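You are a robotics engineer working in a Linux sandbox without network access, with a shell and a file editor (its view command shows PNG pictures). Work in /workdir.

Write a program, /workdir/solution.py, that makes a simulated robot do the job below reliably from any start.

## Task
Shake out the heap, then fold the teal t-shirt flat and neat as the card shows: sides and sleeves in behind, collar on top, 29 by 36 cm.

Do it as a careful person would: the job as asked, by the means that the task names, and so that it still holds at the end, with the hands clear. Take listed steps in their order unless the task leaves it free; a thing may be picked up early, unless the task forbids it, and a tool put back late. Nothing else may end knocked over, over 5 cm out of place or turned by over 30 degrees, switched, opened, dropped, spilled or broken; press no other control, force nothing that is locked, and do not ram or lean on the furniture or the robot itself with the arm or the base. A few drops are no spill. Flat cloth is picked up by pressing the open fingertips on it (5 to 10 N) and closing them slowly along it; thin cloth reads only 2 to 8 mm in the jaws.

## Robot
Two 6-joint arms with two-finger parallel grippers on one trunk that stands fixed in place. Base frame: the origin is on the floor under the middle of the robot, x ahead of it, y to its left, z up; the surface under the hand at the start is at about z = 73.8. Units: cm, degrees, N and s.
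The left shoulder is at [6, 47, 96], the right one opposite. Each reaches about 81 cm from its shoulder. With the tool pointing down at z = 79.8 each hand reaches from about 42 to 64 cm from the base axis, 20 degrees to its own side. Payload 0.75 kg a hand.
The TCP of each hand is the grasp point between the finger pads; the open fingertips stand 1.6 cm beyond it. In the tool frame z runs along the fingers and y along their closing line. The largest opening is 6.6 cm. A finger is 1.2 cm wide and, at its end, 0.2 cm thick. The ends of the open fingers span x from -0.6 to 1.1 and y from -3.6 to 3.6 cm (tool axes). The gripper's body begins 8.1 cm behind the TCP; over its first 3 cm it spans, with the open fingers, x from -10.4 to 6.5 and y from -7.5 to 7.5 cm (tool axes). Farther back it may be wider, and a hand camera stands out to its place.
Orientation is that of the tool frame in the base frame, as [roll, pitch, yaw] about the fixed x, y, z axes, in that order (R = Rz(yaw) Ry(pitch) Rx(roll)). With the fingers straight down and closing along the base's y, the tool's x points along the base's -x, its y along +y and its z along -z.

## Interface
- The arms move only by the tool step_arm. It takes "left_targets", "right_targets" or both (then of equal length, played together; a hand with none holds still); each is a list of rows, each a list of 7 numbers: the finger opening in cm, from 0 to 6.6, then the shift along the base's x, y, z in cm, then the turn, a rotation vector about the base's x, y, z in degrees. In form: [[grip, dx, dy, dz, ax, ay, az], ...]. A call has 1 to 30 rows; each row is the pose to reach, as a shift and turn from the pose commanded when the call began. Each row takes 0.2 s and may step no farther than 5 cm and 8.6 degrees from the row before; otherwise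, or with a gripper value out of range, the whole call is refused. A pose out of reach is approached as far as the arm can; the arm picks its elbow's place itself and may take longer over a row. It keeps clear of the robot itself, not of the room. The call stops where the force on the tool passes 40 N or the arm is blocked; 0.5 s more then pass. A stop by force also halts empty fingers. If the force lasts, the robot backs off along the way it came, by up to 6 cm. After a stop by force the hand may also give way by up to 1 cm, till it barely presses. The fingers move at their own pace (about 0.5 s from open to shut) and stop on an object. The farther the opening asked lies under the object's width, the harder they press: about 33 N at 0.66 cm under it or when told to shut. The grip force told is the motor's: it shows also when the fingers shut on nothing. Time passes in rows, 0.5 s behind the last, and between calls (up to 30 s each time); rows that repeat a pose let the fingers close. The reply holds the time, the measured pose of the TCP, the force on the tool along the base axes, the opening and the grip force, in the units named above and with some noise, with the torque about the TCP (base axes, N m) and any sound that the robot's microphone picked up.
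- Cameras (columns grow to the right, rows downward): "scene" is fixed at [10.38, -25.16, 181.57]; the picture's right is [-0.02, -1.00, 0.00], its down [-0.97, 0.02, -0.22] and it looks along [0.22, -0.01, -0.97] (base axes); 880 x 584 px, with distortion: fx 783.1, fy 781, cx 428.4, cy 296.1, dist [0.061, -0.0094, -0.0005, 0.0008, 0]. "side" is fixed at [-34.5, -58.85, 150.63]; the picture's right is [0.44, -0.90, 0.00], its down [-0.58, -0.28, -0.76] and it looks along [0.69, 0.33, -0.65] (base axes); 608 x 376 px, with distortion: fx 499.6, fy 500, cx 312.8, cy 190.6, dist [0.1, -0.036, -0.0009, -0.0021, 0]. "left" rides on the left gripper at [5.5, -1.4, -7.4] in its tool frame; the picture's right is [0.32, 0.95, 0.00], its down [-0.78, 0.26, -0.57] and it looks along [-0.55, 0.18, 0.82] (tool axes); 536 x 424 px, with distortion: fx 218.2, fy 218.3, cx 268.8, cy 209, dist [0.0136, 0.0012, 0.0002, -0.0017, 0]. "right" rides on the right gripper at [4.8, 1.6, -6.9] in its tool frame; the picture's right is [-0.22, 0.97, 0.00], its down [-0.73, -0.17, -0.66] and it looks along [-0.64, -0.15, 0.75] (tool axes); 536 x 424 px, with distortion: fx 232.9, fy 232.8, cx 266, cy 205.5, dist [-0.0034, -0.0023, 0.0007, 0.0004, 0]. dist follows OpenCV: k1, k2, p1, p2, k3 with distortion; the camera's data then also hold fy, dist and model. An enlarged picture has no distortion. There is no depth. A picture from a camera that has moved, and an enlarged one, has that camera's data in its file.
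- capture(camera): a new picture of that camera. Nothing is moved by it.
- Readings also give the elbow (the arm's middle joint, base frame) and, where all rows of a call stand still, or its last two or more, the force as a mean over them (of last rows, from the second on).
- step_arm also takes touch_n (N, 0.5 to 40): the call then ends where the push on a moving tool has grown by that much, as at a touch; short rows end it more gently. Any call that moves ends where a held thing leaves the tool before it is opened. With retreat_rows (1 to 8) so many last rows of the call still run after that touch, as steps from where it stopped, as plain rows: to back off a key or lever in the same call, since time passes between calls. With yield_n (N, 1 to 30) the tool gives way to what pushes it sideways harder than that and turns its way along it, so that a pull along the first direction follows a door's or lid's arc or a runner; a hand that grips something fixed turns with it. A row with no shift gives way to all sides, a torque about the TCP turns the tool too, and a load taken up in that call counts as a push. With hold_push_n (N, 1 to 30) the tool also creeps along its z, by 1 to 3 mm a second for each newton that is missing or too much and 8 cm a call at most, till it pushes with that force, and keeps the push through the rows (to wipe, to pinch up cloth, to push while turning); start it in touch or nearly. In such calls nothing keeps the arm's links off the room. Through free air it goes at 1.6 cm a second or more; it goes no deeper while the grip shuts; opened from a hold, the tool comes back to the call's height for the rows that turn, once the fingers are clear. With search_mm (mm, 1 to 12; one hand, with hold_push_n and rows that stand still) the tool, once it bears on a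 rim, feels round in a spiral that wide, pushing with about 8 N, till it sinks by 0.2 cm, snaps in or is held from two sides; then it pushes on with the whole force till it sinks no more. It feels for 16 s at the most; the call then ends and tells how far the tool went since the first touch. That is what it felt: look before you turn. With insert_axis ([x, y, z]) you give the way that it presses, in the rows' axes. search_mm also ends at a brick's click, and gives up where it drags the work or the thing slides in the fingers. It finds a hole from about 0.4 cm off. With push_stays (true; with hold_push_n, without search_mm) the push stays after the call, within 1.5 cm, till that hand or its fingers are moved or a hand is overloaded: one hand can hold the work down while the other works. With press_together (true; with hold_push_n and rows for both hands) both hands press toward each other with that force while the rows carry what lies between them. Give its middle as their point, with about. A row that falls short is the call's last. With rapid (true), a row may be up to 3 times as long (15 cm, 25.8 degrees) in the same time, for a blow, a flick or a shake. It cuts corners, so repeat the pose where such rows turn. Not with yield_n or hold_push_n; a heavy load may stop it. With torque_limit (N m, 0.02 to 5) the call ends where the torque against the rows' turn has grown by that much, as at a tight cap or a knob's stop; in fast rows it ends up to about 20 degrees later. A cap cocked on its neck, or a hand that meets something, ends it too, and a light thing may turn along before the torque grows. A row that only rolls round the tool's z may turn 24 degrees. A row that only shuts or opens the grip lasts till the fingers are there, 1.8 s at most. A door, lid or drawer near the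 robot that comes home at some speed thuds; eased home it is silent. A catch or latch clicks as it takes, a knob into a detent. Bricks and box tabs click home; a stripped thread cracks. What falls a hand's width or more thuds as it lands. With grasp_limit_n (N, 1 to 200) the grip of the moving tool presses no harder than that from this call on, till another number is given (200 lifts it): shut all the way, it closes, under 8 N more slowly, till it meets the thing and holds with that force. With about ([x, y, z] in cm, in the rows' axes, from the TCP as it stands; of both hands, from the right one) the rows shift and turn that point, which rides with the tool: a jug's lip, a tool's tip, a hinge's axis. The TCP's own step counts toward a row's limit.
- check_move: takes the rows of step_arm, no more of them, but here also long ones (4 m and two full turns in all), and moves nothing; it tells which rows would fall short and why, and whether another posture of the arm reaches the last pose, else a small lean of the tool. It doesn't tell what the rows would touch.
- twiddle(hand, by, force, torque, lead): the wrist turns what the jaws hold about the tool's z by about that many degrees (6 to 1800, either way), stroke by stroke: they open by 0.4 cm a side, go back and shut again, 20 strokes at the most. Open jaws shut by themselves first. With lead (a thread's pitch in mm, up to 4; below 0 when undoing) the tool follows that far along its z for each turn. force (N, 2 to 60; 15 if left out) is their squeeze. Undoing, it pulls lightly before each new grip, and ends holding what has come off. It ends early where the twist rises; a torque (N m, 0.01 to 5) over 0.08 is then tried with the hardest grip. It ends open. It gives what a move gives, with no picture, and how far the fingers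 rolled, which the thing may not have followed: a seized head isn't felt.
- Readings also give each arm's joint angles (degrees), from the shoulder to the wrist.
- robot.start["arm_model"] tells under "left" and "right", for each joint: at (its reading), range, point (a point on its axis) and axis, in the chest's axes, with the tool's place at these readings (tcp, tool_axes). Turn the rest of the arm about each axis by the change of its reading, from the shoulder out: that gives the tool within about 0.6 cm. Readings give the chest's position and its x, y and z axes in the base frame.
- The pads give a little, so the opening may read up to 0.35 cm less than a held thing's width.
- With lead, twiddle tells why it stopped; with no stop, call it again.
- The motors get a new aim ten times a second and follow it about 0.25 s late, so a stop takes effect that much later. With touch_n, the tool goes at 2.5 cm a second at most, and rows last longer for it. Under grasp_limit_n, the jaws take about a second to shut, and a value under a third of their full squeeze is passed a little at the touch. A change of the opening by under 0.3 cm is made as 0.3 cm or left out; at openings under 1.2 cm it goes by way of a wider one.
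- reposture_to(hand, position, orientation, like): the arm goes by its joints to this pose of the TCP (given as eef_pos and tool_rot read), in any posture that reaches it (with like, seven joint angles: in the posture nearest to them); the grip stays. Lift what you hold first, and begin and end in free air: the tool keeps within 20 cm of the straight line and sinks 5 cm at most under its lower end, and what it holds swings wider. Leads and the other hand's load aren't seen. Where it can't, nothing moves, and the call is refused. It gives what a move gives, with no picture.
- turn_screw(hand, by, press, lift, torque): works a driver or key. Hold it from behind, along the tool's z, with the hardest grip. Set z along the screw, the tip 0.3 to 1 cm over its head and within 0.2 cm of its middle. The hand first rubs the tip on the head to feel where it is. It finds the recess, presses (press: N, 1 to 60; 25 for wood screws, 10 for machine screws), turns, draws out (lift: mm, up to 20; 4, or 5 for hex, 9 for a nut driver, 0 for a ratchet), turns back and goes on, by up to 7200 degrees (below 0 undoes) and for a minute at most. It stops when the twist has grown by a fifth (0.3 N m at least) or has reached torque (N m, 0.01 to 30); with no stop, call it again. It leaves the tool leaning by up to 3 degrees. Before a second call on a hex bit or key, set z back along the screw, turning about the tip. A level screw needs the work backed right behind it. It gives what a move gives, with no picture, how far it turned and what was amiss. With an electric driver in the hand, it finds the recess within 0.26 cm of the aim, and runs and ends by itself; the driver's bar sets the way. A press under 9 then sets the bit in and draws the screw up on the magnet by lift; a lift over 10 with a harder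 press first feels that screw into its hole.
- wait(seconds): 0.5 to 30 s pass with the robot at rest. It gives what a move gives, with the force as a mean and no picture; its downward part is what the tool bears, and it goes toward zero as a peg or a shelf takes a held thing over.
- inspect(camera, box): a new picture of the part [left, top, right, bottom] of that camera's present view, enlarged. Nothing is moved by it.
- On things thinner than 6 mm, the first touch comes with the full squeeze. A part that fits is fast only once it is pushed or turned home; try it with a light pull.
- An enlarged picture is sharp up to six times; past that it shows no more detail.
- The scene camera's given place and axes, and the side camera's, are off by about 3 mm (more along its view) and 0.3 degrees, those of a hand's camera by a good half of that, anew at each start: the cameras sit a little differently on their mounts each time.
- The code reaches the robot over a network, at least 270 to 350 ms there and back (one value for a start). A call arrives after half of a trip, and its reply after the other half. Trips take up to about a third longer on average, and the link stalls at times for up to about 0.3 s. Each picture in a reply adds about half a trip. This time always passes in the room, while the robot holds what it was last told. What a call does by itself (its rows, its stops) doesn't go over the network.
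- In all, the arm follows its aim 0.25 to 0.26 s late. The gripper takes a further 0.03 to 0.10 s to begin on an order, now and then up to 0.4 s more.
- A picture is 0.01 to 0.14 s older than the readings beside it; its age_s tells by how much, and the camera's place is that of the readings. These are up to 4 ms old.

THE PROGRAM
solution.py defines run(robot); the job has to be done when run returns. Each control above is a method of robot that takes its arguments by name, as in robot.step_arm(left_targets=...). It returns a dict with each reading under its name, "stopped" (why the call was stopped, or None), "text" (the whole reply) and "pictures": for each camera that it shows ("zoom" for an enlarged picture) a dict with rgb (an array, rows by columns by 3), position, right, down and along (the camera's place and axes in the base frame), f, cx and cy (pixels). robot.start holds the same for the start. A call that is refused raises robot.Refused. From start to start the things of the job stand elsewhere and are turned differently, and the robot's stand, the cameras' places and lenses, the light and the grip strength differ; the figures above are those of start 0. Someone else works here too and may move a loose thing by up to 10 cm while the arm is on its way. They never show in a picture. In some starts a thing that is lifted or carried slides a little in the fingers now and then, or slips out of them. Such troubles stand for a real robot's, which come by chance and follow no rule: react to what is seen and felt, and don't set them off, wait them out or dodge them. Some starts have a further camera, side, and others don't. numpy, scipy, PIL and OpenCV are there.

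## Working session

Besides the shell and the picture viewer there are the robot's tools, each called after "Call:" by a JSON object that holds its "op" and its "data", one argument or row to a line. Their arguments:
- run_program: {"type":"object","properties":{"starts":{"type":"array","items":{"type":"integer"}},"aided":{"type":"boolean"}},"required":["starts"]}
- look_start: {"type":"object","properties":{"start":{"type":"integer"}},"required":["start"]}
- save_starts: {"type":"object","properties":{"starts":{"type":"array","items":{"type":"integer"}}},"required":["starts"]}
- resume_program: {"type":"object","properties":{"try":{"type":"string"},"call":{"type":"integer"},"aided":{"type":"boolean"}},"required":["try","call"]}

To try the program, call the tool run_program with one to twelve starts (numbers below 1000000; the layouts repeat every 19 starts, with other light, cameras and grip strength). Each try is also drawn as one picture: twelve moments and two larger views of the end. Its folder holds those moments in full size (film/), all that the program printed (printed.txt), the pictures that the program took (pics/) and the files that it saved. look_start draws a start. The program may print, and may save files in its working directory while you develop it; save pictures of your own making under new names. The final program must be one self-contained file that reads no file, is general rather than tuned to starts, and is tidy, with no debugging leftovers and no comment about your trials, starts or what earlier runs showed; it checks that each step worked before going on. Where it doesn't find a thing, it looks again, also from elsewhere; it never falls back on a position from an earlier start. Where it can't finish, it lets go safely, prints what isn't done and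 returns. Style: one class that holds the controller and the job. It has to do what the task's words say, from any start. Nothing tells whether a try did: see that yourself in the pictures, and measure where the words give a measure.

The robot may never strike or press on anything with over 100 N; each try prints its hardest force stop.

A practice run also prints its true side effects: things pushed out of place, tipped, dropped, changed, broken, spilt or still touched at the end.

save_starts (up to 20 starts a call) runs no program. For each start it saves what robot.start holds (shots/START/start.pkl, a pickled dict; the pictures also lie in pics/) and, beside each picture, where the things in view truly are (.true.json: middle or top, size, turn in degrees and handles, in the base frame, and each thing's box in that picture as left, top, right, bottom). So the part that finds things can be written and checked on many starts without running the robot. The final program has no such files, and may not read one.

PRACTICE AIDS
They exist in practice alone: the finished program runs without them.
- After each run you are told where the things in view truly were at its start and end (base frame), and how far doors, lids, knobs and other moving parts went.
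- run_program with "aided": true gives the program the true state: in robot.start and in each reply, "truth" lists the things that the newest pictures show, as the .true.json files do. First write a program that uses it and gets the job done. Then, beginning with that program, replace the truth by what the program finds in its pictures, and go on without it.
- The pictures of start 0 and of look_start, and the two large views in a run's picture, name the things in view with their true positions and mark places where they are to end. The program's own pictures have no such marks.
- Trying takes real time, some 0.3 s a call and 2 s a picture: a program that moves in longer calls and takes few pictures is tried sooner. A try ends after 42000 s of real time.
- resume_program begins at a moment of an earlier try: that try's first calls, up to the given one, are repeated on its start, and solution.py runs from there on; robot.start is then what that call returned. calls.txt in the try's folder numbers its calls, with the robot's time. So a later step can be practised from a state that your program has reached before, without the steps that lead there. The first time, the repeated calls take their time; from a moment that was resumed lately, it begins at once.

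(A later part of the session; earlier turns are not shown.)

View /workdir/view/a.png

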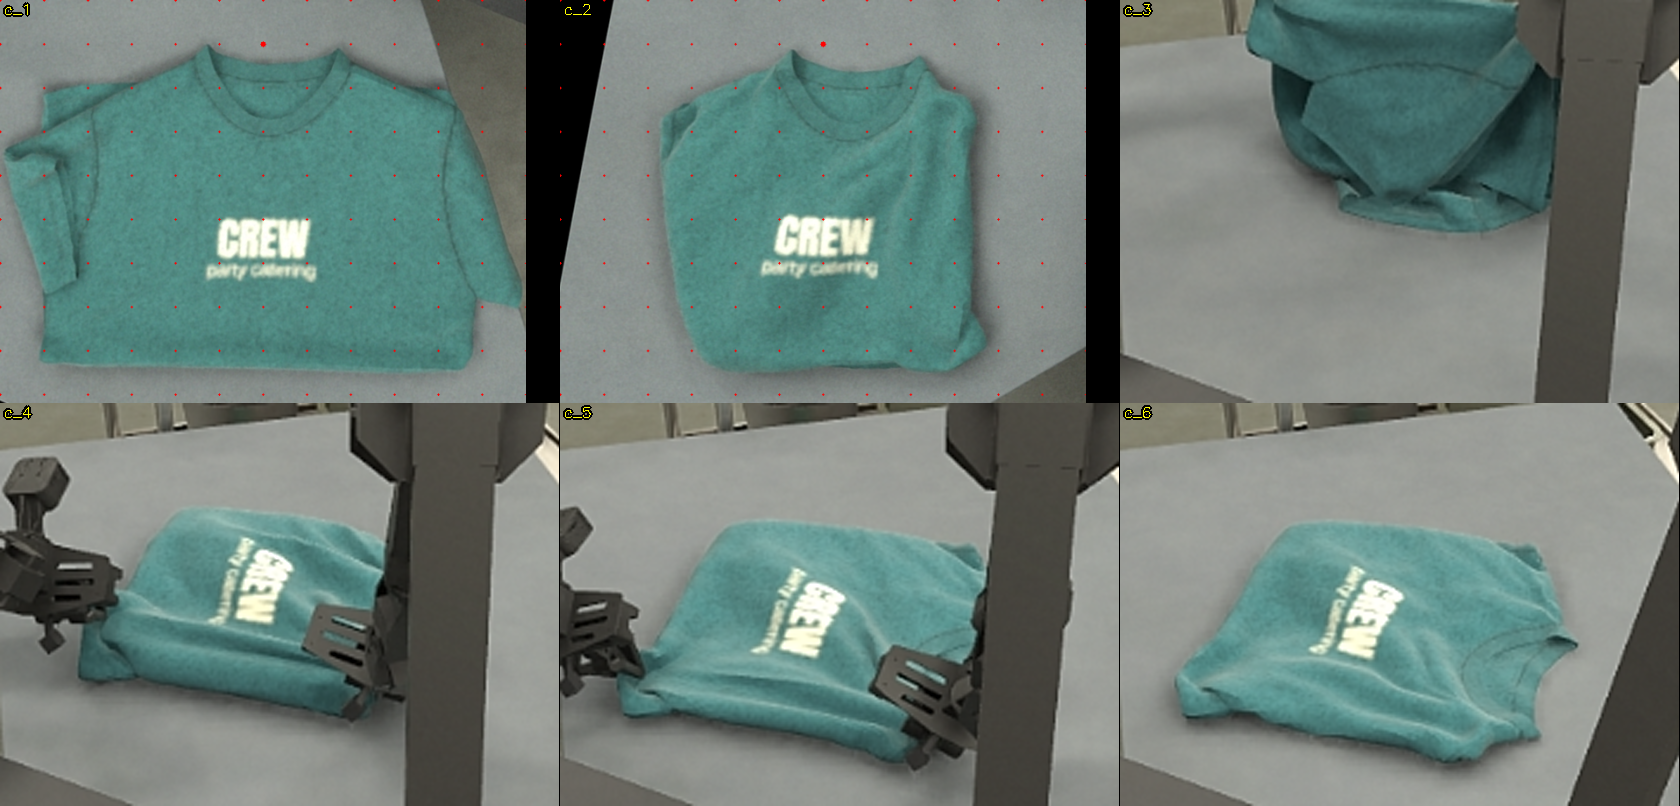

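```bash
cd /workdir && ls && ls src dev && wc -l src/*.py && cat build.py && cat src/a_head.py src/b_motion.py
```

```text
build.py
dev
geo.py
lg.sh
mont.py
pics
runs
sheet.py
shots
solution.py
src
src_028
start0
topv.py
view
dev:
cardrect.py
col.py
core.py
e10.py
e11.py
e12.py
e13.py
e14.py
e15.py
e16.py
e17.py
e18.py
e2.py
e3.py
e4.py
e5.py
e6.py
e7.py
e8.py
e9.py
ed.py
fin.py
flat.py
lay.py
lib.py
mock.py
mock2.py
pinches.py
s1.py
s_full.py
search.py
t_dry.py
t_print.py
t_room.py
tab.py
tables.pkl

src:
a_head.py
b_motion.py
c_vision.py
d_unfold.py
devwrap.py
e_fold.py
z_tail.py
  160 src/a_head.py
  265 src/b_motion.py
  237 src/c_vision.py
  184 src/d_unfold.py
  130 src/devwrap.py
   74 src/e_fold.py
   15 src/z_tail.py
 1065 total
"""build.py final | build.py dev [SCRIPT [RUN CALL]]"""
import sys, glob, re, os
core=''.join(open(f).read() for f in sorted(glob.glob('/workdir/src/?_*.py')))
open('/workdir/dev/core.py','w').write(core)
if sys.argv[1]=='dev':
    script=sys.argv[2] if len(sys.argv)>2 else 's.work()'
    if os.path.exists(script): script=open(script).read()
    st=None
    if len(sys.argv)>3:
        L=[eval(l[6:]) for l in open('/workdir/runs/%s/log.txt'%sys.argv[3]) if l.startswith('STATE')]
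        n=int(sys.argv[4]); st=([l for l in L if l['n']<=n] or L[:1])[-1]; st['n']=n
    core+=open('/workdir/src/devwrap.py').read()+'\n\nRESUME = %r\nSCRIPT = %r\n'%(st,script)
if sys.argv[1]!='core': open('/workdir/solution.py','w').write(core)
"""Shakes out a heaped t-shirt and folds it to 29 by 36 cm, front and collar on top.

Lengths are in cm, angles in degrees, places in the robot's base frame. A point of the shirt is
(b, a): b across from its centre line, a up from its hem.
"""
import itertools
import re

import cv2
import numpy as np
from scipy import ndimage, optimize
from scipy.spatial.transform import Rotation

HANDS = ("left", "right")
OTHER = {"left": "right", "right": "left"}
SIDE = {"left": 1, "right": -1}
OPEN = 6.6
FINGERTIP = 1.6
UPPER_ARM, HAND_LENGTH = 30.3, 20.0
TABLE_REACH = 71.0
TABLE_WIDTH, PLATE_FRONT = 70.0, 18.0
UP = np.array([0.0, 0.0, 1.0])
FINGERS_DOWN = Rotation.from_euler("xyz", [180, 0, 180], degrees=True)

WIDTH, LENGTH, TOLERANCE = 29.0, 36.0, 2.5
HEM_CORNER, SLEEVE_TIP, SHOULDER, COLLAR = (23.75, 0.0), (35.5, 49.0), (17.5, 62.5), (7.5, 68.0)
HALF_PATTERN = np.array([HEM_CORNER, (23.75, 40.5), (26, 39), SLEEVE_TIP, (24, 58), SHOULDER, COLLAR])
PATTERN = np.vstack([HALF_PATTERN, [(0, 66.5)], HALF_PATTERN[::-1] * [-1, 1]])

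PRINT_TO_CREASE, HELD_LINE = 16.0, 13.0

CARD_WIDTH, CARD_DEPTH, CARD_HEIGHT = 36.0, 10.5, 19.6

# The table is mapped from above: rows run toward the robot, columns to its right.
MAP_CORNER, MAP_SCALE, MAP_SHAPE = np.array([105.0, 60.0]), 4, (400, 520)
GRID = MAP_CORNER - np.moveaxis(np.indices(MAP_SHAPE), 0, -1) / MAP_SCALE


class Setback(Exception):
    """A step did not work; the job has to go back to an earlier one."""


def norm(v):
    return np.linalg.norm(v, axis=-1)


def unit(v):
    return np.asarray(v, float) / max(norm(v), 1e-9)


def heading(v):
    return float(np.degrees(np.arctan2(v[1], v[0])))


def along(angle):
    return np.stack([np.cos(np.radians(angle)), np.sin(np.radians(angle))], -1)


def frame(angle):
    """The rows are the directions ahead and to the left."""
    return along(np.array([angle, angle + 90.0]))


def wrap(angle, period=360.0):
    return (angle + period / 2) % period - period / 2


def at_height(xy, z):
    xy = np.asarray(xy, float)[..., :2]
    return np.concatenate([xy, np.zeros_like(xy[..., :1]) + np.asarray(z)[..., None]], -1)


def attitude(azimuth, tilt=0.0, spin=0.0):
    """Fingers leaning by tilt toward azimuth, and spun about their own axis."""
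    return Rotation.from_euler("ZYZ", [azimuth, -tilt, spin], degrees=True) * FINGERS_DOWN


def disc(radius):
    size = 2 * round(radius * MAP_SCALE) + 1
    return cv2.getStructuringElement(cv2.MORPH_ELLIPSE, (size, size))


def largest(mask):
    count, labels, stats, _ = cv2.connectedComponentsWithStats(mask.astype(np.uint8))
    return labels == 1 + np.argmax(stats[1:, 4]) if count > 1 else np.zeros(mask.shape, bool)


def sample(image, pixels):
    """An image's values at (column, row) places."""
    pixels = np.asarray(pixels, float)
    values = ndimage.map_coordinates(image, pixels.reshape(-1, 2).T[::-1], np.float32, order=1, mode="nearest")
    return values.reshape(pixels.shape[:-1]).astype(float)


def lookup(table_map, xy):
    return sample(table_map, ((MAP_CORNER - xy) * MAP_SCALE)[..., ::-1])


def pattern_depth(points):
    """How far points lie inside the flat shirt's outline."""
    edges = np.roll(PATTERN, -1, 0) - PATTERN
    offsets = points[..., None, :] - PATTERN
    shares = np.clip((offsets * edges).sum(-1) / (edges ** 2).sum(-1), 0, 1)
    spanned = (offsets[..., 1] >= 0) != (offsets[..., 1] >= edges[:, 1])
    before = (offsets[..., 0] * edges[:, 1] - offsets[..., 1] * edges[:, 0]) * edges[:, 1] < 0
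    return norm(offsets - shares[..., None] * edges).min(-1) * np.where((spanned & before).sum(-1) % 2, 1, -1)


def project(camera, points):
    """Pixels of points in a picture, and whether they fall inside it."""
    offset = points - camera["position"]
    depth = offset @ camera["along"]
    x, y = (np.clip(offset @ camera[axis] / np.maximum(depth, 1e-3), -1.7, 1.7) for axis in ("right", "down"))
    r2 = x * x + y * y
    k1, k2, p1, p2, k3 = np.zeros(5) if camera.get("dist") is None else camera["dist"]
    radial = 1 + r2 * (k1 + r2 * (k2 + r2 * k3))
    column = camera["cx"] + camera["f"] * (x * radial + 2 * p1 * x * y + p2 * (r2 + 2 * x * x))
    row = camera["cy"] + (camera.get("fy") or camera["f"]) * (y * radial + p1 * (r2 + 2 * y * y) + 2 * p2 * x * y)
    rows, columns = camera["rgb"].shape[:2]
    inside = (depth > 1) & (1 + 3 * k1 * r2 + 5 * k2 * r2 ** 2 > 0.2)
    inside &= (column > 1) & (column < columns - 2) & (row > 1) & (row < rows - 2)
    return np.stack([column, row], -1), inside


def tints(rgb):
    """How red and how blue each pixel is against its green."""
    logs = np.log(cv2.GaussianBlur(rgb.astype(np.float32), (0, 0), 0.8) + 4)
    return logs[..., 0] - logs[..., 1], logs[..., 2] - logs[..., 1]


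def card_likeness(camera):
    """Positive where a picture shows lettered cream paper, negative elsewhere."""
    warm = cv2.GaussianBlur(camera["red"] / 2 - camera["blue"], (0, 0), 1.5)
    light = np.log(camera["rgb"][..., 0] + np.float32(4))
    light -= np.median(light[(abs(warm) < 0.03) & (light > np.percentile(light, 35))])
    paper = cv2.morphologyEx(light, cv2.MORPH_CLOSE, np.ones((5, 5)))
    cream = (warm > 0.05) & (paper > -0.1)
    cream &= cv2.blur((cream & (paper - light > 0.15)).astype(np.float32), (31, 31)) > 0.04
    return cream - np.float32(0.35)


def shortfall(margin, wanted, weight=1.0):
    return weight * np.maximum(wanted - margin, 0) ** 2


class ShirtFolder:
    def __init__(self, robot):
        self.robot = robot
        self.reading = robot.start
        self.shoulder = {hand: np.array([6.0, 47.0 * SIDE[hand], 96.0]) for hand in HANDS}
        self.aim, self.turn, self.grip = {}, {}, {hand: OPEN for hand in HANDS}
        self.adopt_pose(HANDS)
        self.twist = dict.fromkeys(HANDS, 0.0)
        self.table, self.touches = 73.8, []
        self.grey = {}
        self.camera_skew = {hand: np.zeros(3) for hand in HANDS}
        self.viewpoints = itertools.cycle((0, 8, -8))
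        self.edges = self.card = None
        self.on_table = self.off_card = self.access = None

    # ---------------------------------------------------------------- moving the arms

    def call(self, control, **arguments):
        reply = getattr(self.robot, control)(**arguments)
        if "left_eef_pos" in reply:
            self.reading = reply
        return reply

    def measured_pose(self, hand):
        return (np.array(self.reading[hand + "_eef_pos"], float),
                Rotation.from_euler("xyz", self.reading[hand + "_tool_rot"], degrees=True))

    def adopt_pose(self, hands):
        for hand in hands:
            self.aim[hand], self.turn[hand] = self.measured_pose(hand)

    def azimuth(self, hand, place):
        return heading(np.asarray(place)[:2] - self.shoulder[hand][:2])

    def facing(self, hand, place, turn):
        """The way that a hand would face if its fingers were brought upright."""
        azimuth = self.azimuth(hand, place)
        fingers = turn.apply(UP)
        tilt = np.degrees(np.arctan2(fingers[:2] @ along(azimuth), -fingers[2]))
        closing = (attitude(azimuth, tilt).inv() * turn).apply([0, 1.0, 0])
        return azimuth + np.degrees(np.arctan2(closing[0], closing[1]))

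    def reaches(self, hand, place, fingers):
        """Whether the arm holds its TCP at a place with the fingers along each of these directions."""
        wrist = place - HAND_LENGTH * fingers - self.shoulder[hand]
        out = np.maximum(norm(wrist[:, :2]), 1e-6)
        bend = np.arccos(np.minimum(norm(wrist) / (2 * UPPER_ARM), 1))
        slope = np.arctan2(out, wrist[:, 2])
        forearm, under = (at_height(wrist[:, :2] * (np.sin(angle) / out)[:, None], np.cos(angle))
                          for angle in (slope + bend, slope + bend + np.pi / 2))
        wrist_bend = np.degrees(np.arccos(np.clip((forearm * fingers).sum(1), -1, 1))) * np.sign((under * fingers).sum(1))
        return (np.degrees(bend) > 13) & (np.degrees(slope - bend) < 79) & (wrist_bend > 17) & (wrist_bend < 120)

    def tilts(self, hand, place, toward=None):
        """The tilts of the fingers with which a place is reached."""
        tilts = np.arange(0, np.clip(43 + 4 * (place[2] - self.table - 3), 43, 134))
        way = along(self.azimuth(hand, place) if toward is None else toward)
        fingers = at_height(np.sin(np.radians(tilts))[:, None] * way, -np.cos(np.radians(tilts)))
        tilts = tilts[self.reaches(hand, place, fingers)]
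        return tilts[tilts - np.arange(len(tilts)) == tilts[0]] if len(tilts) else tilts

    def track(self, hand, legs, counts):
        """One hand's rows along the legs. Where a leg names no rotation, the fingers hang as upright as they can."""
        places, facings = [self.aim[hand]], [self.facing(hand, self.aim[hand], self.turn[hand])]
        grips, fixed = [self.grip[hand]], {0: self.turn[hand]}
        for leg, count in zip(legs, counts):
            place, turn, grip = (*leg.get(hand, (places[-1], fixed.get(len(places) - 1))), None, None)[:3]
            if isinstance(turn, Rotation):
                fixed[len(places) - 1 + count], turn = turn, self.facing(hand, place, turn)
            places += list(np.linspace(places[-1], place, count + 1)[1:])
            facings += list(np.linspace(facings[-1], facings[-1] if turn is None else turn, count + 1)[1:])
            grip = grips[-1] if grip is None else grip
            grips += list(np.linspace(grips[-1] if min(grip, grips[-1]) > 0 else grip, grip, count + 1)[1:])
        spans = []
        for row in range(len(places)):
            place = places[row]
            for _ in range(60):
                tilts = self.tilts(hand, place)
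                if len(tilts):
                    break
                place = place + 0.5 * unit((self.shoulder[hand] - place) * [1, 1, place[2] > self.shoulder[hand][2]])
            spans.append(tilts[[0, -1]] if len(tilts) else (0, 0))
            if row not in fixed:
                places[row] = place
        least, most = np.transpose(spans)
        rows = np.arange(len(places))
        tilts = np.minimum((least - 6.0 * abs(rows[:, None] - rows)).max(1), most)
        azimuths = [self.azimuth(hand, place) for place in places]
        turns = [attitude(azimuth, tilt, facing - azimuth) for azimuth, tilt, facing in zip(azimuths, tilts, facings)]
        track, first = [], 0
        for count in counts:
            last = first + count
            start, end = (fixed.get(row, turns[row]) for row in (first, last))
            direct = first in fixed and last in fixed and (end * start.inv()).magnitude() < 0.5
            extra = [(start * turns[first].inv()).as_rotvec(), (end * turns[last].inv()).as_rotvec()]
            for row in range(first + 1, last + 1):
                share = (row - first) / count
                if direct:
                    turn = Rotation.from_rotvec(share * (end * start.inv()).as_rotvec()) * start
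                else:
                    turn = Rotation.from_rotvec(extra[0] + share * (extra[1] - extra[0])) * turns[row]
                track.append((places[row], turn, grips[row]))
            first = last
        return track

    def move(self, *legs, **options):
        """Moves through legs. A leg gives hands their (place, facing or rotation, grip), and may set
        the length of a row ("step") or the least number of rows ("rows")."""
        hands = [hand for hand in HANDS if any(hand in leg for leg in legs)]
        now = {hand: (self.aim[hand], self.facing(hand, self.aim[hand], self.turn[hand])) for hand in hands}
        counts = []
        for leg in legs:
            count = leg.get("rows", 1)
            for hand in set(hands) & set(leg):
                place, turn = (*leg[hand], None)[:2]
                facing = self.facing(hand, place, turn) if isinstance(turn, Rotation) else turn
                facing = now[hand][1] if facing is None else facing
                count = max(count, norm(place - now[hand][0]) / leg.get("step", 8), abs(facing - now[hand][1]) / 14)
                now[hand] = place, facing
            counts.append(int(np.ceil(count)))
        tracks = {hand: self.track(hand, legs, counts) for hand in hands}
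        options.setdefault("rapid", "hold_push_n" not in options)
        options.setdefault("grasp_limit_n", 200)
        longest, widest = (14, 20) if options["rapid"] else (4.5, 8)
        rows, before = [], {hand: (self.aim[hand], self.turn[hand]) for hand in hands}
        for row in range(sum(counts)):
            after = {hand: tracks[hand][row] for hand in hands}
            shift = {hand: after[hand][0] - before[hand][0] for hand in hands}
            swing = {hand: (after[hand][1] * before[hand][1].inv()).as_rotvec() for hand in hands}
            steepest = {hand: np.interp(norm((after[hand][0] - self.shoulder[hand])[:2]), [50, 60], [14, 5]) for hand in hands}
            parts = 1 + int(max(max(norm(shift[hand]) / longest, abs(shift[hand][2]) / steepest[hand],
                                    np.degrees(norm(swing[hand])) / widest) for hand in hands))
            for share in np.arange(1, parts + 1) / parts:
                rows.append({hand: (before[hand][0] + share * shift[hand],
                                    Rotation.from_rotvec(share * swing[hand]) * before[hand][1],
                                    after[hand][2]) for hand in hands})
            before = after
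        self.play(rows, options)

    def play(self, rows, options):
        """Sends rows to the robot, and goes on behind any row that falls short."""
        while rows:
            part = rows[:30]
            targets = {hand + "_targets": [[float(np.clip(grip, 0, OPEN)), *map(float, place - self.aim[hand]),
                                            *map(float, (turn * self.turn[hand].inv()).as_rotvec(degrees=True))]
                                           for place, turn, grip in (row[hand] for row in part)] for hand in part[0]}
            reply = self.call("step_arm", **targets, **options)
            short = dict(re.findall(r"(left|right) hand out of reach, approached as far as the arm can: rows? (\d+)", reply["text"]))
            ended = re.findall(r"row (\d+)", reply["stopped"] or "") or list(short.values()) or [len(part)]
            done = int(np.clip(max(map(int, ended)), 1, len(part)))
            for hand, pose in part[done - 1].items():
                self.aim[hand], self.turn[hand], self.grip[hand] = pose
            if reply["stopped"]:
                self.adopt_pose(part[0])
                raise Setback(reply["stopped"])
            rows = rows[done:]
            if short:
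                self.adopt_pose(short)
                if rows:
                    self.move(*({**row, "step": 14} for row in rows[min(2, len(rows) - 1):]), **options)
                return

    def above(self, xy, height):
        return at_height(xy, self.table + height)

    def lookout(self, hand):
        """Where a hand is out of the way and its camera sees the table."""
        return self.above([48, 48 * SIDE[hand] - 4], 44), attitude(-80 * SIDE[hand], 22), OPEN

    def withdraw(self, hands=HANDS):
        inward = {hand: self.aim[hand] + 0.05 * (self.shoulder[hand] - self.aim[hand]) for hand in hands}
        return ({hand: (at_height(inward[hand], max(self.aim[hand][2], self.table + 28)),) for hand in hands},
                {**{hand: self.lookout(hand) for hand in hands}, "step": 10})

    def pair(self, centre, way, span, height, lean=None, **leg):
        """A leg with the hands span apart across the direction way, turned to that line as they took the cloth.
        With lean, the fingers point ahead and inward by these two angles."""
        for hand in HANDS:
            place = self.above(centre + SIDE[hand] * span / 2 * along(way + 90), height)
            azimuth = self.azimuth(hand, place)
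            turn = np.clip(way - 90 * SIDE[hand] + self.twist[hand], azimuth - 125, azimuth + 125)
            if lean:
                toward = way - SIDE[hand] * heading(lean)
                turn = attitude(toward, norm(lean), turn - toward)
            leg[hand] = place, turn
        return leg

    def sweep(self, origin, way, *stations, lean=None):
        """Legs for both hands through (ahead of origin, height, span, step) stations."""
        return [self.pair(origin + ahead * along(way), way, span, height, lean, step=step) for ahead, height, span, step in stations]

    def drape(self, end, way, span, length, drag, left_hanging=0.0):
        """Legs that trail a hanging length of cloth onto the table, so that its held line would come to lie at end.
        Its lower edge is dragged along at first, which draws it out flat."""
        shares = np.linspace(0.86, left_hanging / length, 2 + int((length - left_hanging) / 8))
        stations = [(-length * share ** 1.7 - 4, length * share + 3.2, span, 4.5) for share in shares]
        return [*self.sweep(end, way, (-length - drag, length + 7, span, 7)), {"rows": 2},
                *self.sweep(end, way, (2 - length - drag, length + 3.5, span, 3), *stations)]

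    # ---------------------------------------------------------------- holding cloth

    def fingertips_at(self, hand, xy, facing):
        """The pose with both fingertips on the table at xy, facing as nearly that way as reach allows."""
        azimuth = self.azimuth(hand, xy)
        for toward in np.linspace(facing, azimuth, 11):
            tilts = self.tilts(hand, self.above(xy, 0.3), toward)
            if len(tilts):
                break
        turn = attitude(toward, min(tilts[0] + min(tilts[0], 5), tilts[-1]) if len(tilts) else 42)
        return self.above(xy, 0) - FINGERTIP * turn.apply(UP), turn

    def seat(self, poses, openings, stop=1.2):
        """Sets open fingers down on the table, pressing lightly. On the way each hand's camera corrects its aim."""
        def hover(height, **leg):
            return {hand: (place + height * UP, turn, openings[hand]) for hand, (place, turn) in poses.items()} | leg

        far = max(norm((self.aim[hand] - poses[hand][0])[:2]) for hand in poses) > 8
        approach = [{hand: (place + 24 * UP, self.facing(hand, place, turn), openings[hand])
                     for hand, (place, turn) in poses.items()} | {"step": 10}, hover(stop + 7, step=6)] if far else []
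        self.move(*approach, hover(stop + 3, step=3))
        poses = {hand: (place + at_height(self.offset_seen(hand, place[:2]), 0), turn) for hand, (place, turn) in poses.items()}
        self.move(hover(stop + 2), hover(stop, step=1))
        for _ in range(4):
            self.adopt_pose(poses)
            before = dict(self.aim)
            self.move({hand: (at_height(place, self.aim[hand][2]), turn) for hand, (place, turn) in poses.items()},
                      {"rows": 7}, hold_push_n=5)
            self.adopt_pose(poses)
            if all(before[hand][2] - self.aim[hand][2] < 2.0 for hand in poses):
                break

    def pinch(self, spots, opening=4.0, thick=False):
        """Pinches up cloth with one hand or both; spots gives each its (xy, facing)."""
        poses = {hand: self.fingertips_at(hand, *spot) for hand, spot in spots.items()}
        self.seat(poses, dict.fromkeys(spots, opening), 5.0 if thick else 1.2 if self.touches else 2.0)
        if not thick:
            self.touches += [(self.aim[hand] + FINGERTIP * self.turn[hand].apply(UP))[2] - 0.25 for hand in spots]
            self.table = float(np.median(self.touches))
        self.shut({hand: -0.3 * UP for hand in spots}, 6)

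    def shut(self, shifts, rows, **options):
        """Closes seated fingers slowly, while each hand goes on by its shift, and lifts them a little."""
        goals = {hand: self.aim[hand] + shift for hand, shift in shifts.items()}
        self.move({hand: (goals[hand], self.turn[hand], 1.5) for hand in goals} | {"rows": rows},
                  {hand: (goals[hand] - 0.1 * UP, self.turn[hand], 0) for hand in goals},
                  {hand: (goals[hand] + 0.3 * UP, self.turn[hand]) for hand in goals} | {"rows": 4}, rapid=False, **options)
        self.adopt_pose(goals)
        self.move({hand: (self.aim[hand] + 5 * UP, self.turn[hand]) for hand in goals} | {"step": 1.7})
        for _ in range(2):
            slack = [hand for hand in goals if self.holds(hand) and self.reading[hand + "_grip_force"] < 18]
            for limit in (12, 200) if slack else ():
                self.move({hand: (self.aim[hand], self.turn[hand]) for hand in slack}, grasp_limit_n=limit)

    def holds(self, hand):
        return self.grip[hand] == 0 and self.reading[hand + "_gripper_width"] > 0.06

    def check_hold(self, hands=HANDS):
        for hand in hands:
            if not self.holds(hand):
                raise Setback(f"the {hand} hand has no cloth in it")

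    def note_hold(self):
        """Notes how the hands are turned to the line between them, and tells its centre, way and span."""
        line = (self.aim["left"] - self.aim["right"])[:2]
        way = wrap(heading(line) - 90)
        for hand in HANDS:
            self.twist[hand] = self.facing(hand, self.aim[hand], self.turn[hand]) - way + 90 * SIDE[hand]
        return self.aim["right"][:2] + line / 2, way, norm(line)

    def tension(self):
        line = unit(self.aim["left"] - self.aim["right"])
        return (np.array(self.reading["right_force"]) - self.reading["left_force"]) @ line / 2

    def let_go(self, out=2.0):
        """Opens both hands, slips them off the cloth outward and takes them to their lookouts."""
        line = unit((self.aim["left"] - self.aim["right"]) * [1, 1, 0])
        self.move({hand: (self.aim[hand] + 0.3 * SIDE[hand] * line, self.turn[hand], 3.5) for hand in HANDS} | {"rows": 3},
                  {hand: (self.aim[hand] + out * SIDE[hand] * line + 3 * UP,) for hand in HANDS} | {"step": 2},
                  *self.withdraw())
```

```bash
cd /workdir && cat src/c_vision.py
```

```text
    # ---------------------------------------------------------------- seeing

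    def picture(self, name):
        """A new picture, with how much like the shirt each of its pixels is."""
        camera = dict(self.call("capture", camera=name)["pictures"][name], name=name)
        for key in ("position", "right", "down", "along"):
            camera[key] = np.asarray(camera[key], float)
        red, blue = tints(camera["rgb"])
        if name not in self.grey:
            pixels, inside = project(camera, self.above(GRID[120:320:4, 200:360:4], 0))
            self.grey[name] = [float(np.percentile(sample(tint, pixels[inside]), 60)) for tint in (red, blue)]
        camera["red"], camera["blue"] = red - self.grey[name][0], blue - self.grey[name][1]
        camera["teal"] = np.clip(0.5 - (camera["red"] + 0.24) / 0.1, 0, 1) * (abs(camera["blue"]) < 0.25)
        return camera

    def view(self, camera, points, skew=None):
        """Pixels of points in a picture, and whether it shows them unhidden by the robot."""
        name = camera["name"]
        if name in HANDS:
            tcp, turn = self.measured_pose(name)
            skew = self.camera_skew[name] if skew is None else skew
            points = tcp + (points - tcp) @ Rotation.from_rotvec(skew, degrees=True).as_matrix()
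        pixels, seen = project(camera, points)
        rays = points - camera["position"]
        rays /= norm(rays)[..., None]
        if name in HANDS:
            eye, rays = turn.inv().apply(camera["position"] - tcp), rays @ turn.as_matrix()
            gap = self.reading[name + "_gripper_width"] / 2
            for plane, end in ((2.2, -2.5), (1.2, 2.1), (-0.9, 2.1), (-2.2, -2.5)):
                hit = eye + rays * (plane - eye[0]) / np.minimum(rays[..., :1], -1e-3)
                aside, ahead = abs(hit[..., 1]) - gap, hit[..., 2]
                seen &= ~((ahead < end) & (aside > -0.4) & (aside < 2 - 0.6 * ahead)) & (ahead > -7)
        else:
            for hand in HANDS:
                tcp, turn = self.measured_pose(hand)
                elbow, wrist = np.array(self.reading[hand + "_elbow"]), tcp - HAND_LENGTH * turn.apply(UP)
                links = [(self.shoulder[hand], elbow, 7), (elbow, wrist, 5.5), (wrist, tcp, 5),
                         (tcp + turn.apply([-5, 0, -10]), tcp + turn.apply([1, 0, -10]), 8.5)]
                for start, end, radius in links:
                    for ball in np.linspace(start, end, 2 + int(norm(end - start) / 6)) - camera["position"]:
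                        seen &= ball @ ball - (rays @ ball) ** 2 > radius ** 2
        return pixels, seen

    def align(self, camera, shirt, known):
        """Finds by how much a hand's camera is turned, from the outline that the scene camera knows."""
        near = known & (cv2.dilate(shirt.astype(np.uint8), disc(10)) > 0) & (self.on_table > 1)
        points, wanted = self.above(GRID[::4, ::4][near[::4, ::4]], 0.8), shirt[::4, ::4][near[::4, ::4]]
        skew = self.camera_skew[camera["name"]]
        for blur in (12, 4, 1.5):
            teal = cv2.GaussianBlur(camera["teal"], (0, 0), blur)
            seen = self.view(camera, points, skew)[1]

            def misfit(trial):
                return np.append(sample(teal, self.view(camera, points[seen], trial)[0]) - wanted[seen], 0.3 * trial)

            skew = optimize.least_squares(lambda trial: misfit(trial - 100), skew + 100, diff_step=1e-3, max_nfev=12).x - 100
        self.camera_skew[camera["name"]] = skew

    def survey(self, hands=HANDS, height=0.6):
        """Maps the shirt with the scene camera, and with the hands' cameras where that one sees nothing."""
        points = self.above(GRID, height)
        shirt, known = np.zeros(MAP_SHAPE, bool), np.zeros(MAP_SHAPE, bool)
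        self.colours, steepest = np.zeros((*MAP_SHAPE, 3), np.uint8), np.zeros(MAP_SHAPE)
        for name in ("scene", *hands):
            camera = self.picture(name)
            if name in HANDS and shirt.sum() > 600 * MAP_SCALE ** 2:
                self.align(camera, shirt, steepest > 1)
            pixels, seen = self.view(camera, points)
            rays = camera["position"] - points
            steep = seen * (rays[..., 2] / norm(rays) + (name == "scene")) * (GRID[..., 0] > PLATE_FRONT + 3)
            better = steep > np.maximum(steepest, 0.45)
            shirt[better] = sample(camera["teal"], pixels[better]) > 0.5
            self.colours[better] = cv2.remap(camera["rgb"], pixels.astype(np.float32), None, cv2.INTER_LINEAR)[better]
            steepest[better], known = steep[better], known | better
        whole = cv2.morphologyEx((shirt & (self.off_card > -1)).astype(np.uint8), cv2.MORPH_CLOSE, disc(1.0))
        self.shirt, self.known = ndimage.binary_fill_holes(largest(whole)), known
        self.bare = self.shirt & known & ~shirt

    def offset_seen(self, hand, xy):
        """How far off its mapped place the outline round xy lies, as the hand above it sees it."""
        camera = self.picture(hand)
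        near = xy + np.mgrid[-8:8.1:0.4, -8:8.1:0.4].reshape(2, -1).T
        pixels, seen = self.view(camera, self.above(near, 0.5), np.zeros(3))
        seen &= (lookup(self.known, near) > 0.9) & (lookup(self.on_table, near) > 0)
        weights = np.exp(-norm(near[seen] - xy) ** 2 / 32)
        shifts = np.mgrid[-4:4.1:0.2, -4:4.1:0.2].reshape(2, -1).T
        misfit = abs(lookup(self.shirt, near[seen] - shifts[:, None]) - sample(camera["teal"], pixels[seen])) @ weights
        return shifts[np.argmin(misfit + 2.5 * norm(shifts) ** 2)]

    def recognise(self, held):
        """Matches the lying shirt with its pattern, folded along the line that the hands held.
        Tells how well they agree, and gives a function for where a pattern point lies and how far clear of the other half."""
        middle, axes, span = held.mean(0), frame(heading(held[0] - held[1])), norm(held[0] - held[1])
        local = np.mgrid[-50:51:2, 1:64:2].reshape(2, -1).T
        local = local[lookup(self.known & (self.on_table > 0), middle + local @ axes) > 0.5]
        shirt = lookup(self.shirt, middle + local @ axes)
        chart = np.moveaxis(np.mgrid[-45:46, -10:81], 0, -1).astype(float)
        depths = pattern_depth(chart)

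        def misfit(ends):
            left, right = ends.reshape(2, 2)
            stretch = span / norm(left - right)
            halves = local * [[[1 / stretch, 1]], [[1 / stretch, -1]]] @ frame(heading(left - right)) + (left + right) / 2
            cover = np.clip(0.5 + sample(depths.T, halves - chart[0, 0]).max(0) / 2, 0, 1)
            odd = shortfall(sample(depths.T, [left, right] - chart[0, 0]), 1, 0.003).sum() + 3 * (stretch - 1.02) ** 2
            return 1 - np.minimum(cover, shirt).sum() / max(np.maximum(cover, shirt).sum(), 1) + odd

        rim = chart[::2, ::2][abs(depths[::2, ::2] - 1.9) < 0.9]
        trials = [np.append(left, right) for left in rim[rim[:, 0] > 0] for right in rim if abs(norm(left - right) / span - 0.98) < 0.08]
        trials = sorted(trials, key=misfit)[:3] or [np.append(HEM_CORNER, np.multiply(SLEEVE_TIP, [-1, 1]))]
        best = min((optimize.minimize(misfit, trial, method="Nelder-Mead", options={"maxfev": 120}) for trial in trials),
                   key=lambda result: result.fun)
        left, right = best.x.reshape(2, 2)

        def locate(point):
            fold = frame(heading(left - right))
            on, off = fold @ (point - (left + right) / 2)
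            clear = 5.0 if abs(off) < 4 else -pattern_depth(point - 2 * off * fold[1])
            return middle + [on * span / norm(left - right), abs(off)] @ axes, float(clear)

        return 1 - best.fun, locate

    def rim_spot(self, xy, roam):
        """A place just inside the outline near xy, at a corner if there is one within about roam."""
        filled = cv2.filter2D(self.shirt.astype(np.float32), -1, disc(5) / disc(5).sum())
        rim = self.shirt & ndimage.binary_dilation(self.known & ~self.shirt)
        tip = GRID[rim][np.argmin(filled[rim] + 0.25 * norm(GRID[rim] - xy) / roam)]
        inward = GRID[self.shirt & (norm(GRID - tip) < 5)].mean(0) - tip
        return tip + 0.9 * inward

    def find_print(self, way):
        """The middle of the print's top edge and the direction from collar to hem, which is roughly way."""
        points = GRID[self.bare & largest(cv2.dilate(self.bare.astype(np.uint8), disc(1.0)))]
        if len(points) < 20 * MAP_SCALE ** 2:
            return None

        def crispness(trial):
            profile = np.histogram((points - points.mean(0)) @ along(trial), np.arange(-12, 12, 0.02))[0]
            return np.sum(ndimage.gaussian_filter1d(profile.astype(float), 12, order=1) ** 2)

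        way = max(way + np.arange(-30, 30, 0.5), key=crispness)
        down, across = frame(way) @ points.T
        top = np.percentile(down, 3)
        ends = np.percentile(across[down < top + 4], [1, 99])
        self.print_size = (ends[1] - ends[0], np.percentile(down, 99) - top, len(points) / 16)
        return [top, ends.mean()] @ frame(way), way

    def reach_of_cloth(self, start, way):
        """How far the shirt goes on from start in the direction way."""
        steps = np.arange(0, 60, 0.1)
        return float(steps[np.argmax(lookup(self.shirt, start + steps[:, None] * along(way)) < 0.5)])

    def find_edge(self, cameras, start, ways):
        """Finds an edge that passes near start, as (x, y, way), with the bluish table top to its right."""
        offsets, lengths = np.arange(-18, 18, 0.5), np.arange(3, 60, 1.0)
        right = along(ways - 90)[:, None, None]
        line = start + offsets[:, None, None] * right + lengths[:, None] * along(ways)[:, None, None]
        for camera in cameras:
            cool = cv2.GaussianBlur(camera["blue"] - camera["red"] / 2, (0, 0), 1)
            cloth = cv2.dilate(camera["teal"], np.ones((7, 7)))
            (inner, seen), (outer, also) = (self.view(camera, self.above(line + aside * right, 0)) for aside in (1, -1))
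            seen &= also & (sample(cloth, inner) + sample(cloth, outer) < 0.2) & (sample(cool, inner) > -0.06)
            score = (np.clip(sample(cool, inner) - sample(cool, outer), -0.05, 0.05) * seen).sum(2) / 0.05
            score = ndimage.uniform_filter1d(score, 3, axis=1)
            if score.max() > 8:
                turn, shift = np.unravel_index(score.argmax(), score.shape)
                return np.append(start + offsets[shift] * along(ways[turn] - 90), ways[turn])
        raise Setback("an edge of the table was not found")

    def find_card(self, cameras):
        """Finds the card as (far end of its foot, heading of its foot), in scene pictures with the arm in several places."""
        cream = np.max([card_likeness(camera) for camera in cameras], 0)
        back, rise = (a.ravel() for a in np.meshgrid(np.arange(-3.5, CARD_WIDTH, 2.0), np.arange(-0.17, 1, 0.08)))
        sign = np.where((back > 0) & (rise > 0), 1, -1)

        def score(trials):
            foot, way = trials[:, None, :2], trials[:, None, 2]
            xy = foot - back[:, None] * along(way) + (rise * CARD_DEPTH)[:, None] * along(way - 90)
            pixels, seen = project(cameras[0], self.above(xy, rise * CARD_HEIGHT))
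            return (sample(cream, pixels) * sign * seen).sum(1)

        best = np.array([48.0, -40.0, 45.0])
        for steps, reach in (((2.5, 2.5, 5), 9), ((0.6, 0.6, 1.2), 5)):
            trials = best + (np.indices([2 * reach + 1] * 3).reshape(3, -1).T - reach) * steps
            scores = score(trials)
            best = trials[scores.argmax()]
        if scores.max() < 15:
            raise Setback("the card was not found")
        return best

    def map_table(self):
        """Maps how far each place is inside the table's edge, off the card, and within each hand's access."""
        self.on_table = np.min([(GRID - edge[:2]) @ along(edge[2] - 90) for edge in self.edges], 0)
        foot, axes = self.card[:2], np.array([-along(self.card[2]), along(self.card[2] - 90)])
        outside = abs((GRID - foot) @ axes.T - [CARD_WIDTH / 2, 7]) - [CARD_WIDTH / 2, 7]
        self.off_card = norm(np.maximum(outside, 0)) + np.minimum(outside.max(-1), 0)

        def off_board(xy, height):
            local, slope = at_height((xy - foot) @ axes.T, height), np.array([0, CARD_DEPTH, CARD_HEIGHT])
            nearest = np.clip(local @ slope / (slope @ slope), 0, 1)[..., None] * slope
            nearest[..., 0] = np.clip(local[..., 0], 0, CARD_WIDTH)
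            return norm(local - nearest)

        self.access = {}
        for hand in HANDS:
            offset = GRID - self.shoulder[hand][:2]
            out = np.maximum(norm(offset), 1)
            tilt = np.radians(np.clip((out - 52) * 2.1, 0, 42))
            margins = [TABLE_REACH - out, out - 28, self.on_table - 2, GRID[..., 0] - PLATE_FRONT - 5]
            for up_hand, up_arm, radius in ((0, 0, 4), (12, 0, 9), (21, 0, 5), (21, 7, 3)):
                xy = GRID - offset * ((up_hand * np.sin(tilt) + up_arm) / out)[..., None]
                margins.append(off_board(xy, up_hand * np.cos(tilt) + 0.45 * up_arm) - radius)
            self.access[hand] = np.min(margins, 0)

    def find_room(self):
        """Finds the table's edges and the card. Each time it is called, the hands look from another place."""
        shift = next(self.viewpoints)
        place, turn, grip = self.lookout("left")
        self.move(self.withdraw()[0], {"left": (place - [abs(shift), shift, 0], turn, grip),
                                       "right": (self.above([12 + shift, -18], 40), 80.0), "step": 10})
        cameras = [self.picture("scene"), self.picture("left")]
        left = self.find_edge(cameras, np.array([PLATE_FRONT, 0]), np.arange(25, 66, 1.0))
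        far = self.find_edge(cameras, left[:2] + TABLE_WIDTH * along(left[2]), left[2:] - 90)
        self.edges = left, far, left + [*TABLE_WIDTH * along(left[2] - 90), 180]
        self.move(self.withdraw()[1])
        self.card = self.find_card([cameras[0], self.picture("scene")])
        self.map_table()

    def best_place(self, usual, cost):
        """The place and direction near the usual (x, y, way) that suit a lay best. The cost is given a
        function that turns (ahead, left) offsets into places, for all candidates at once."""
        changes = np.mgrid[-12:13, -14:15, -20:21:2].reshape(3, -1).T
        centre, way = usual[:2] + changes[:, :2] * 1.0, usual[2] + changes[:, 2] * 1.0
        costs = cost(lambda ahead, left: centre + ahead * along(way) + left * along(way + 90))
        best = np.argmin(costs + changes ** 2 @ [0.03, 0.03, 0.01])
        return centre[best], way[best]
```

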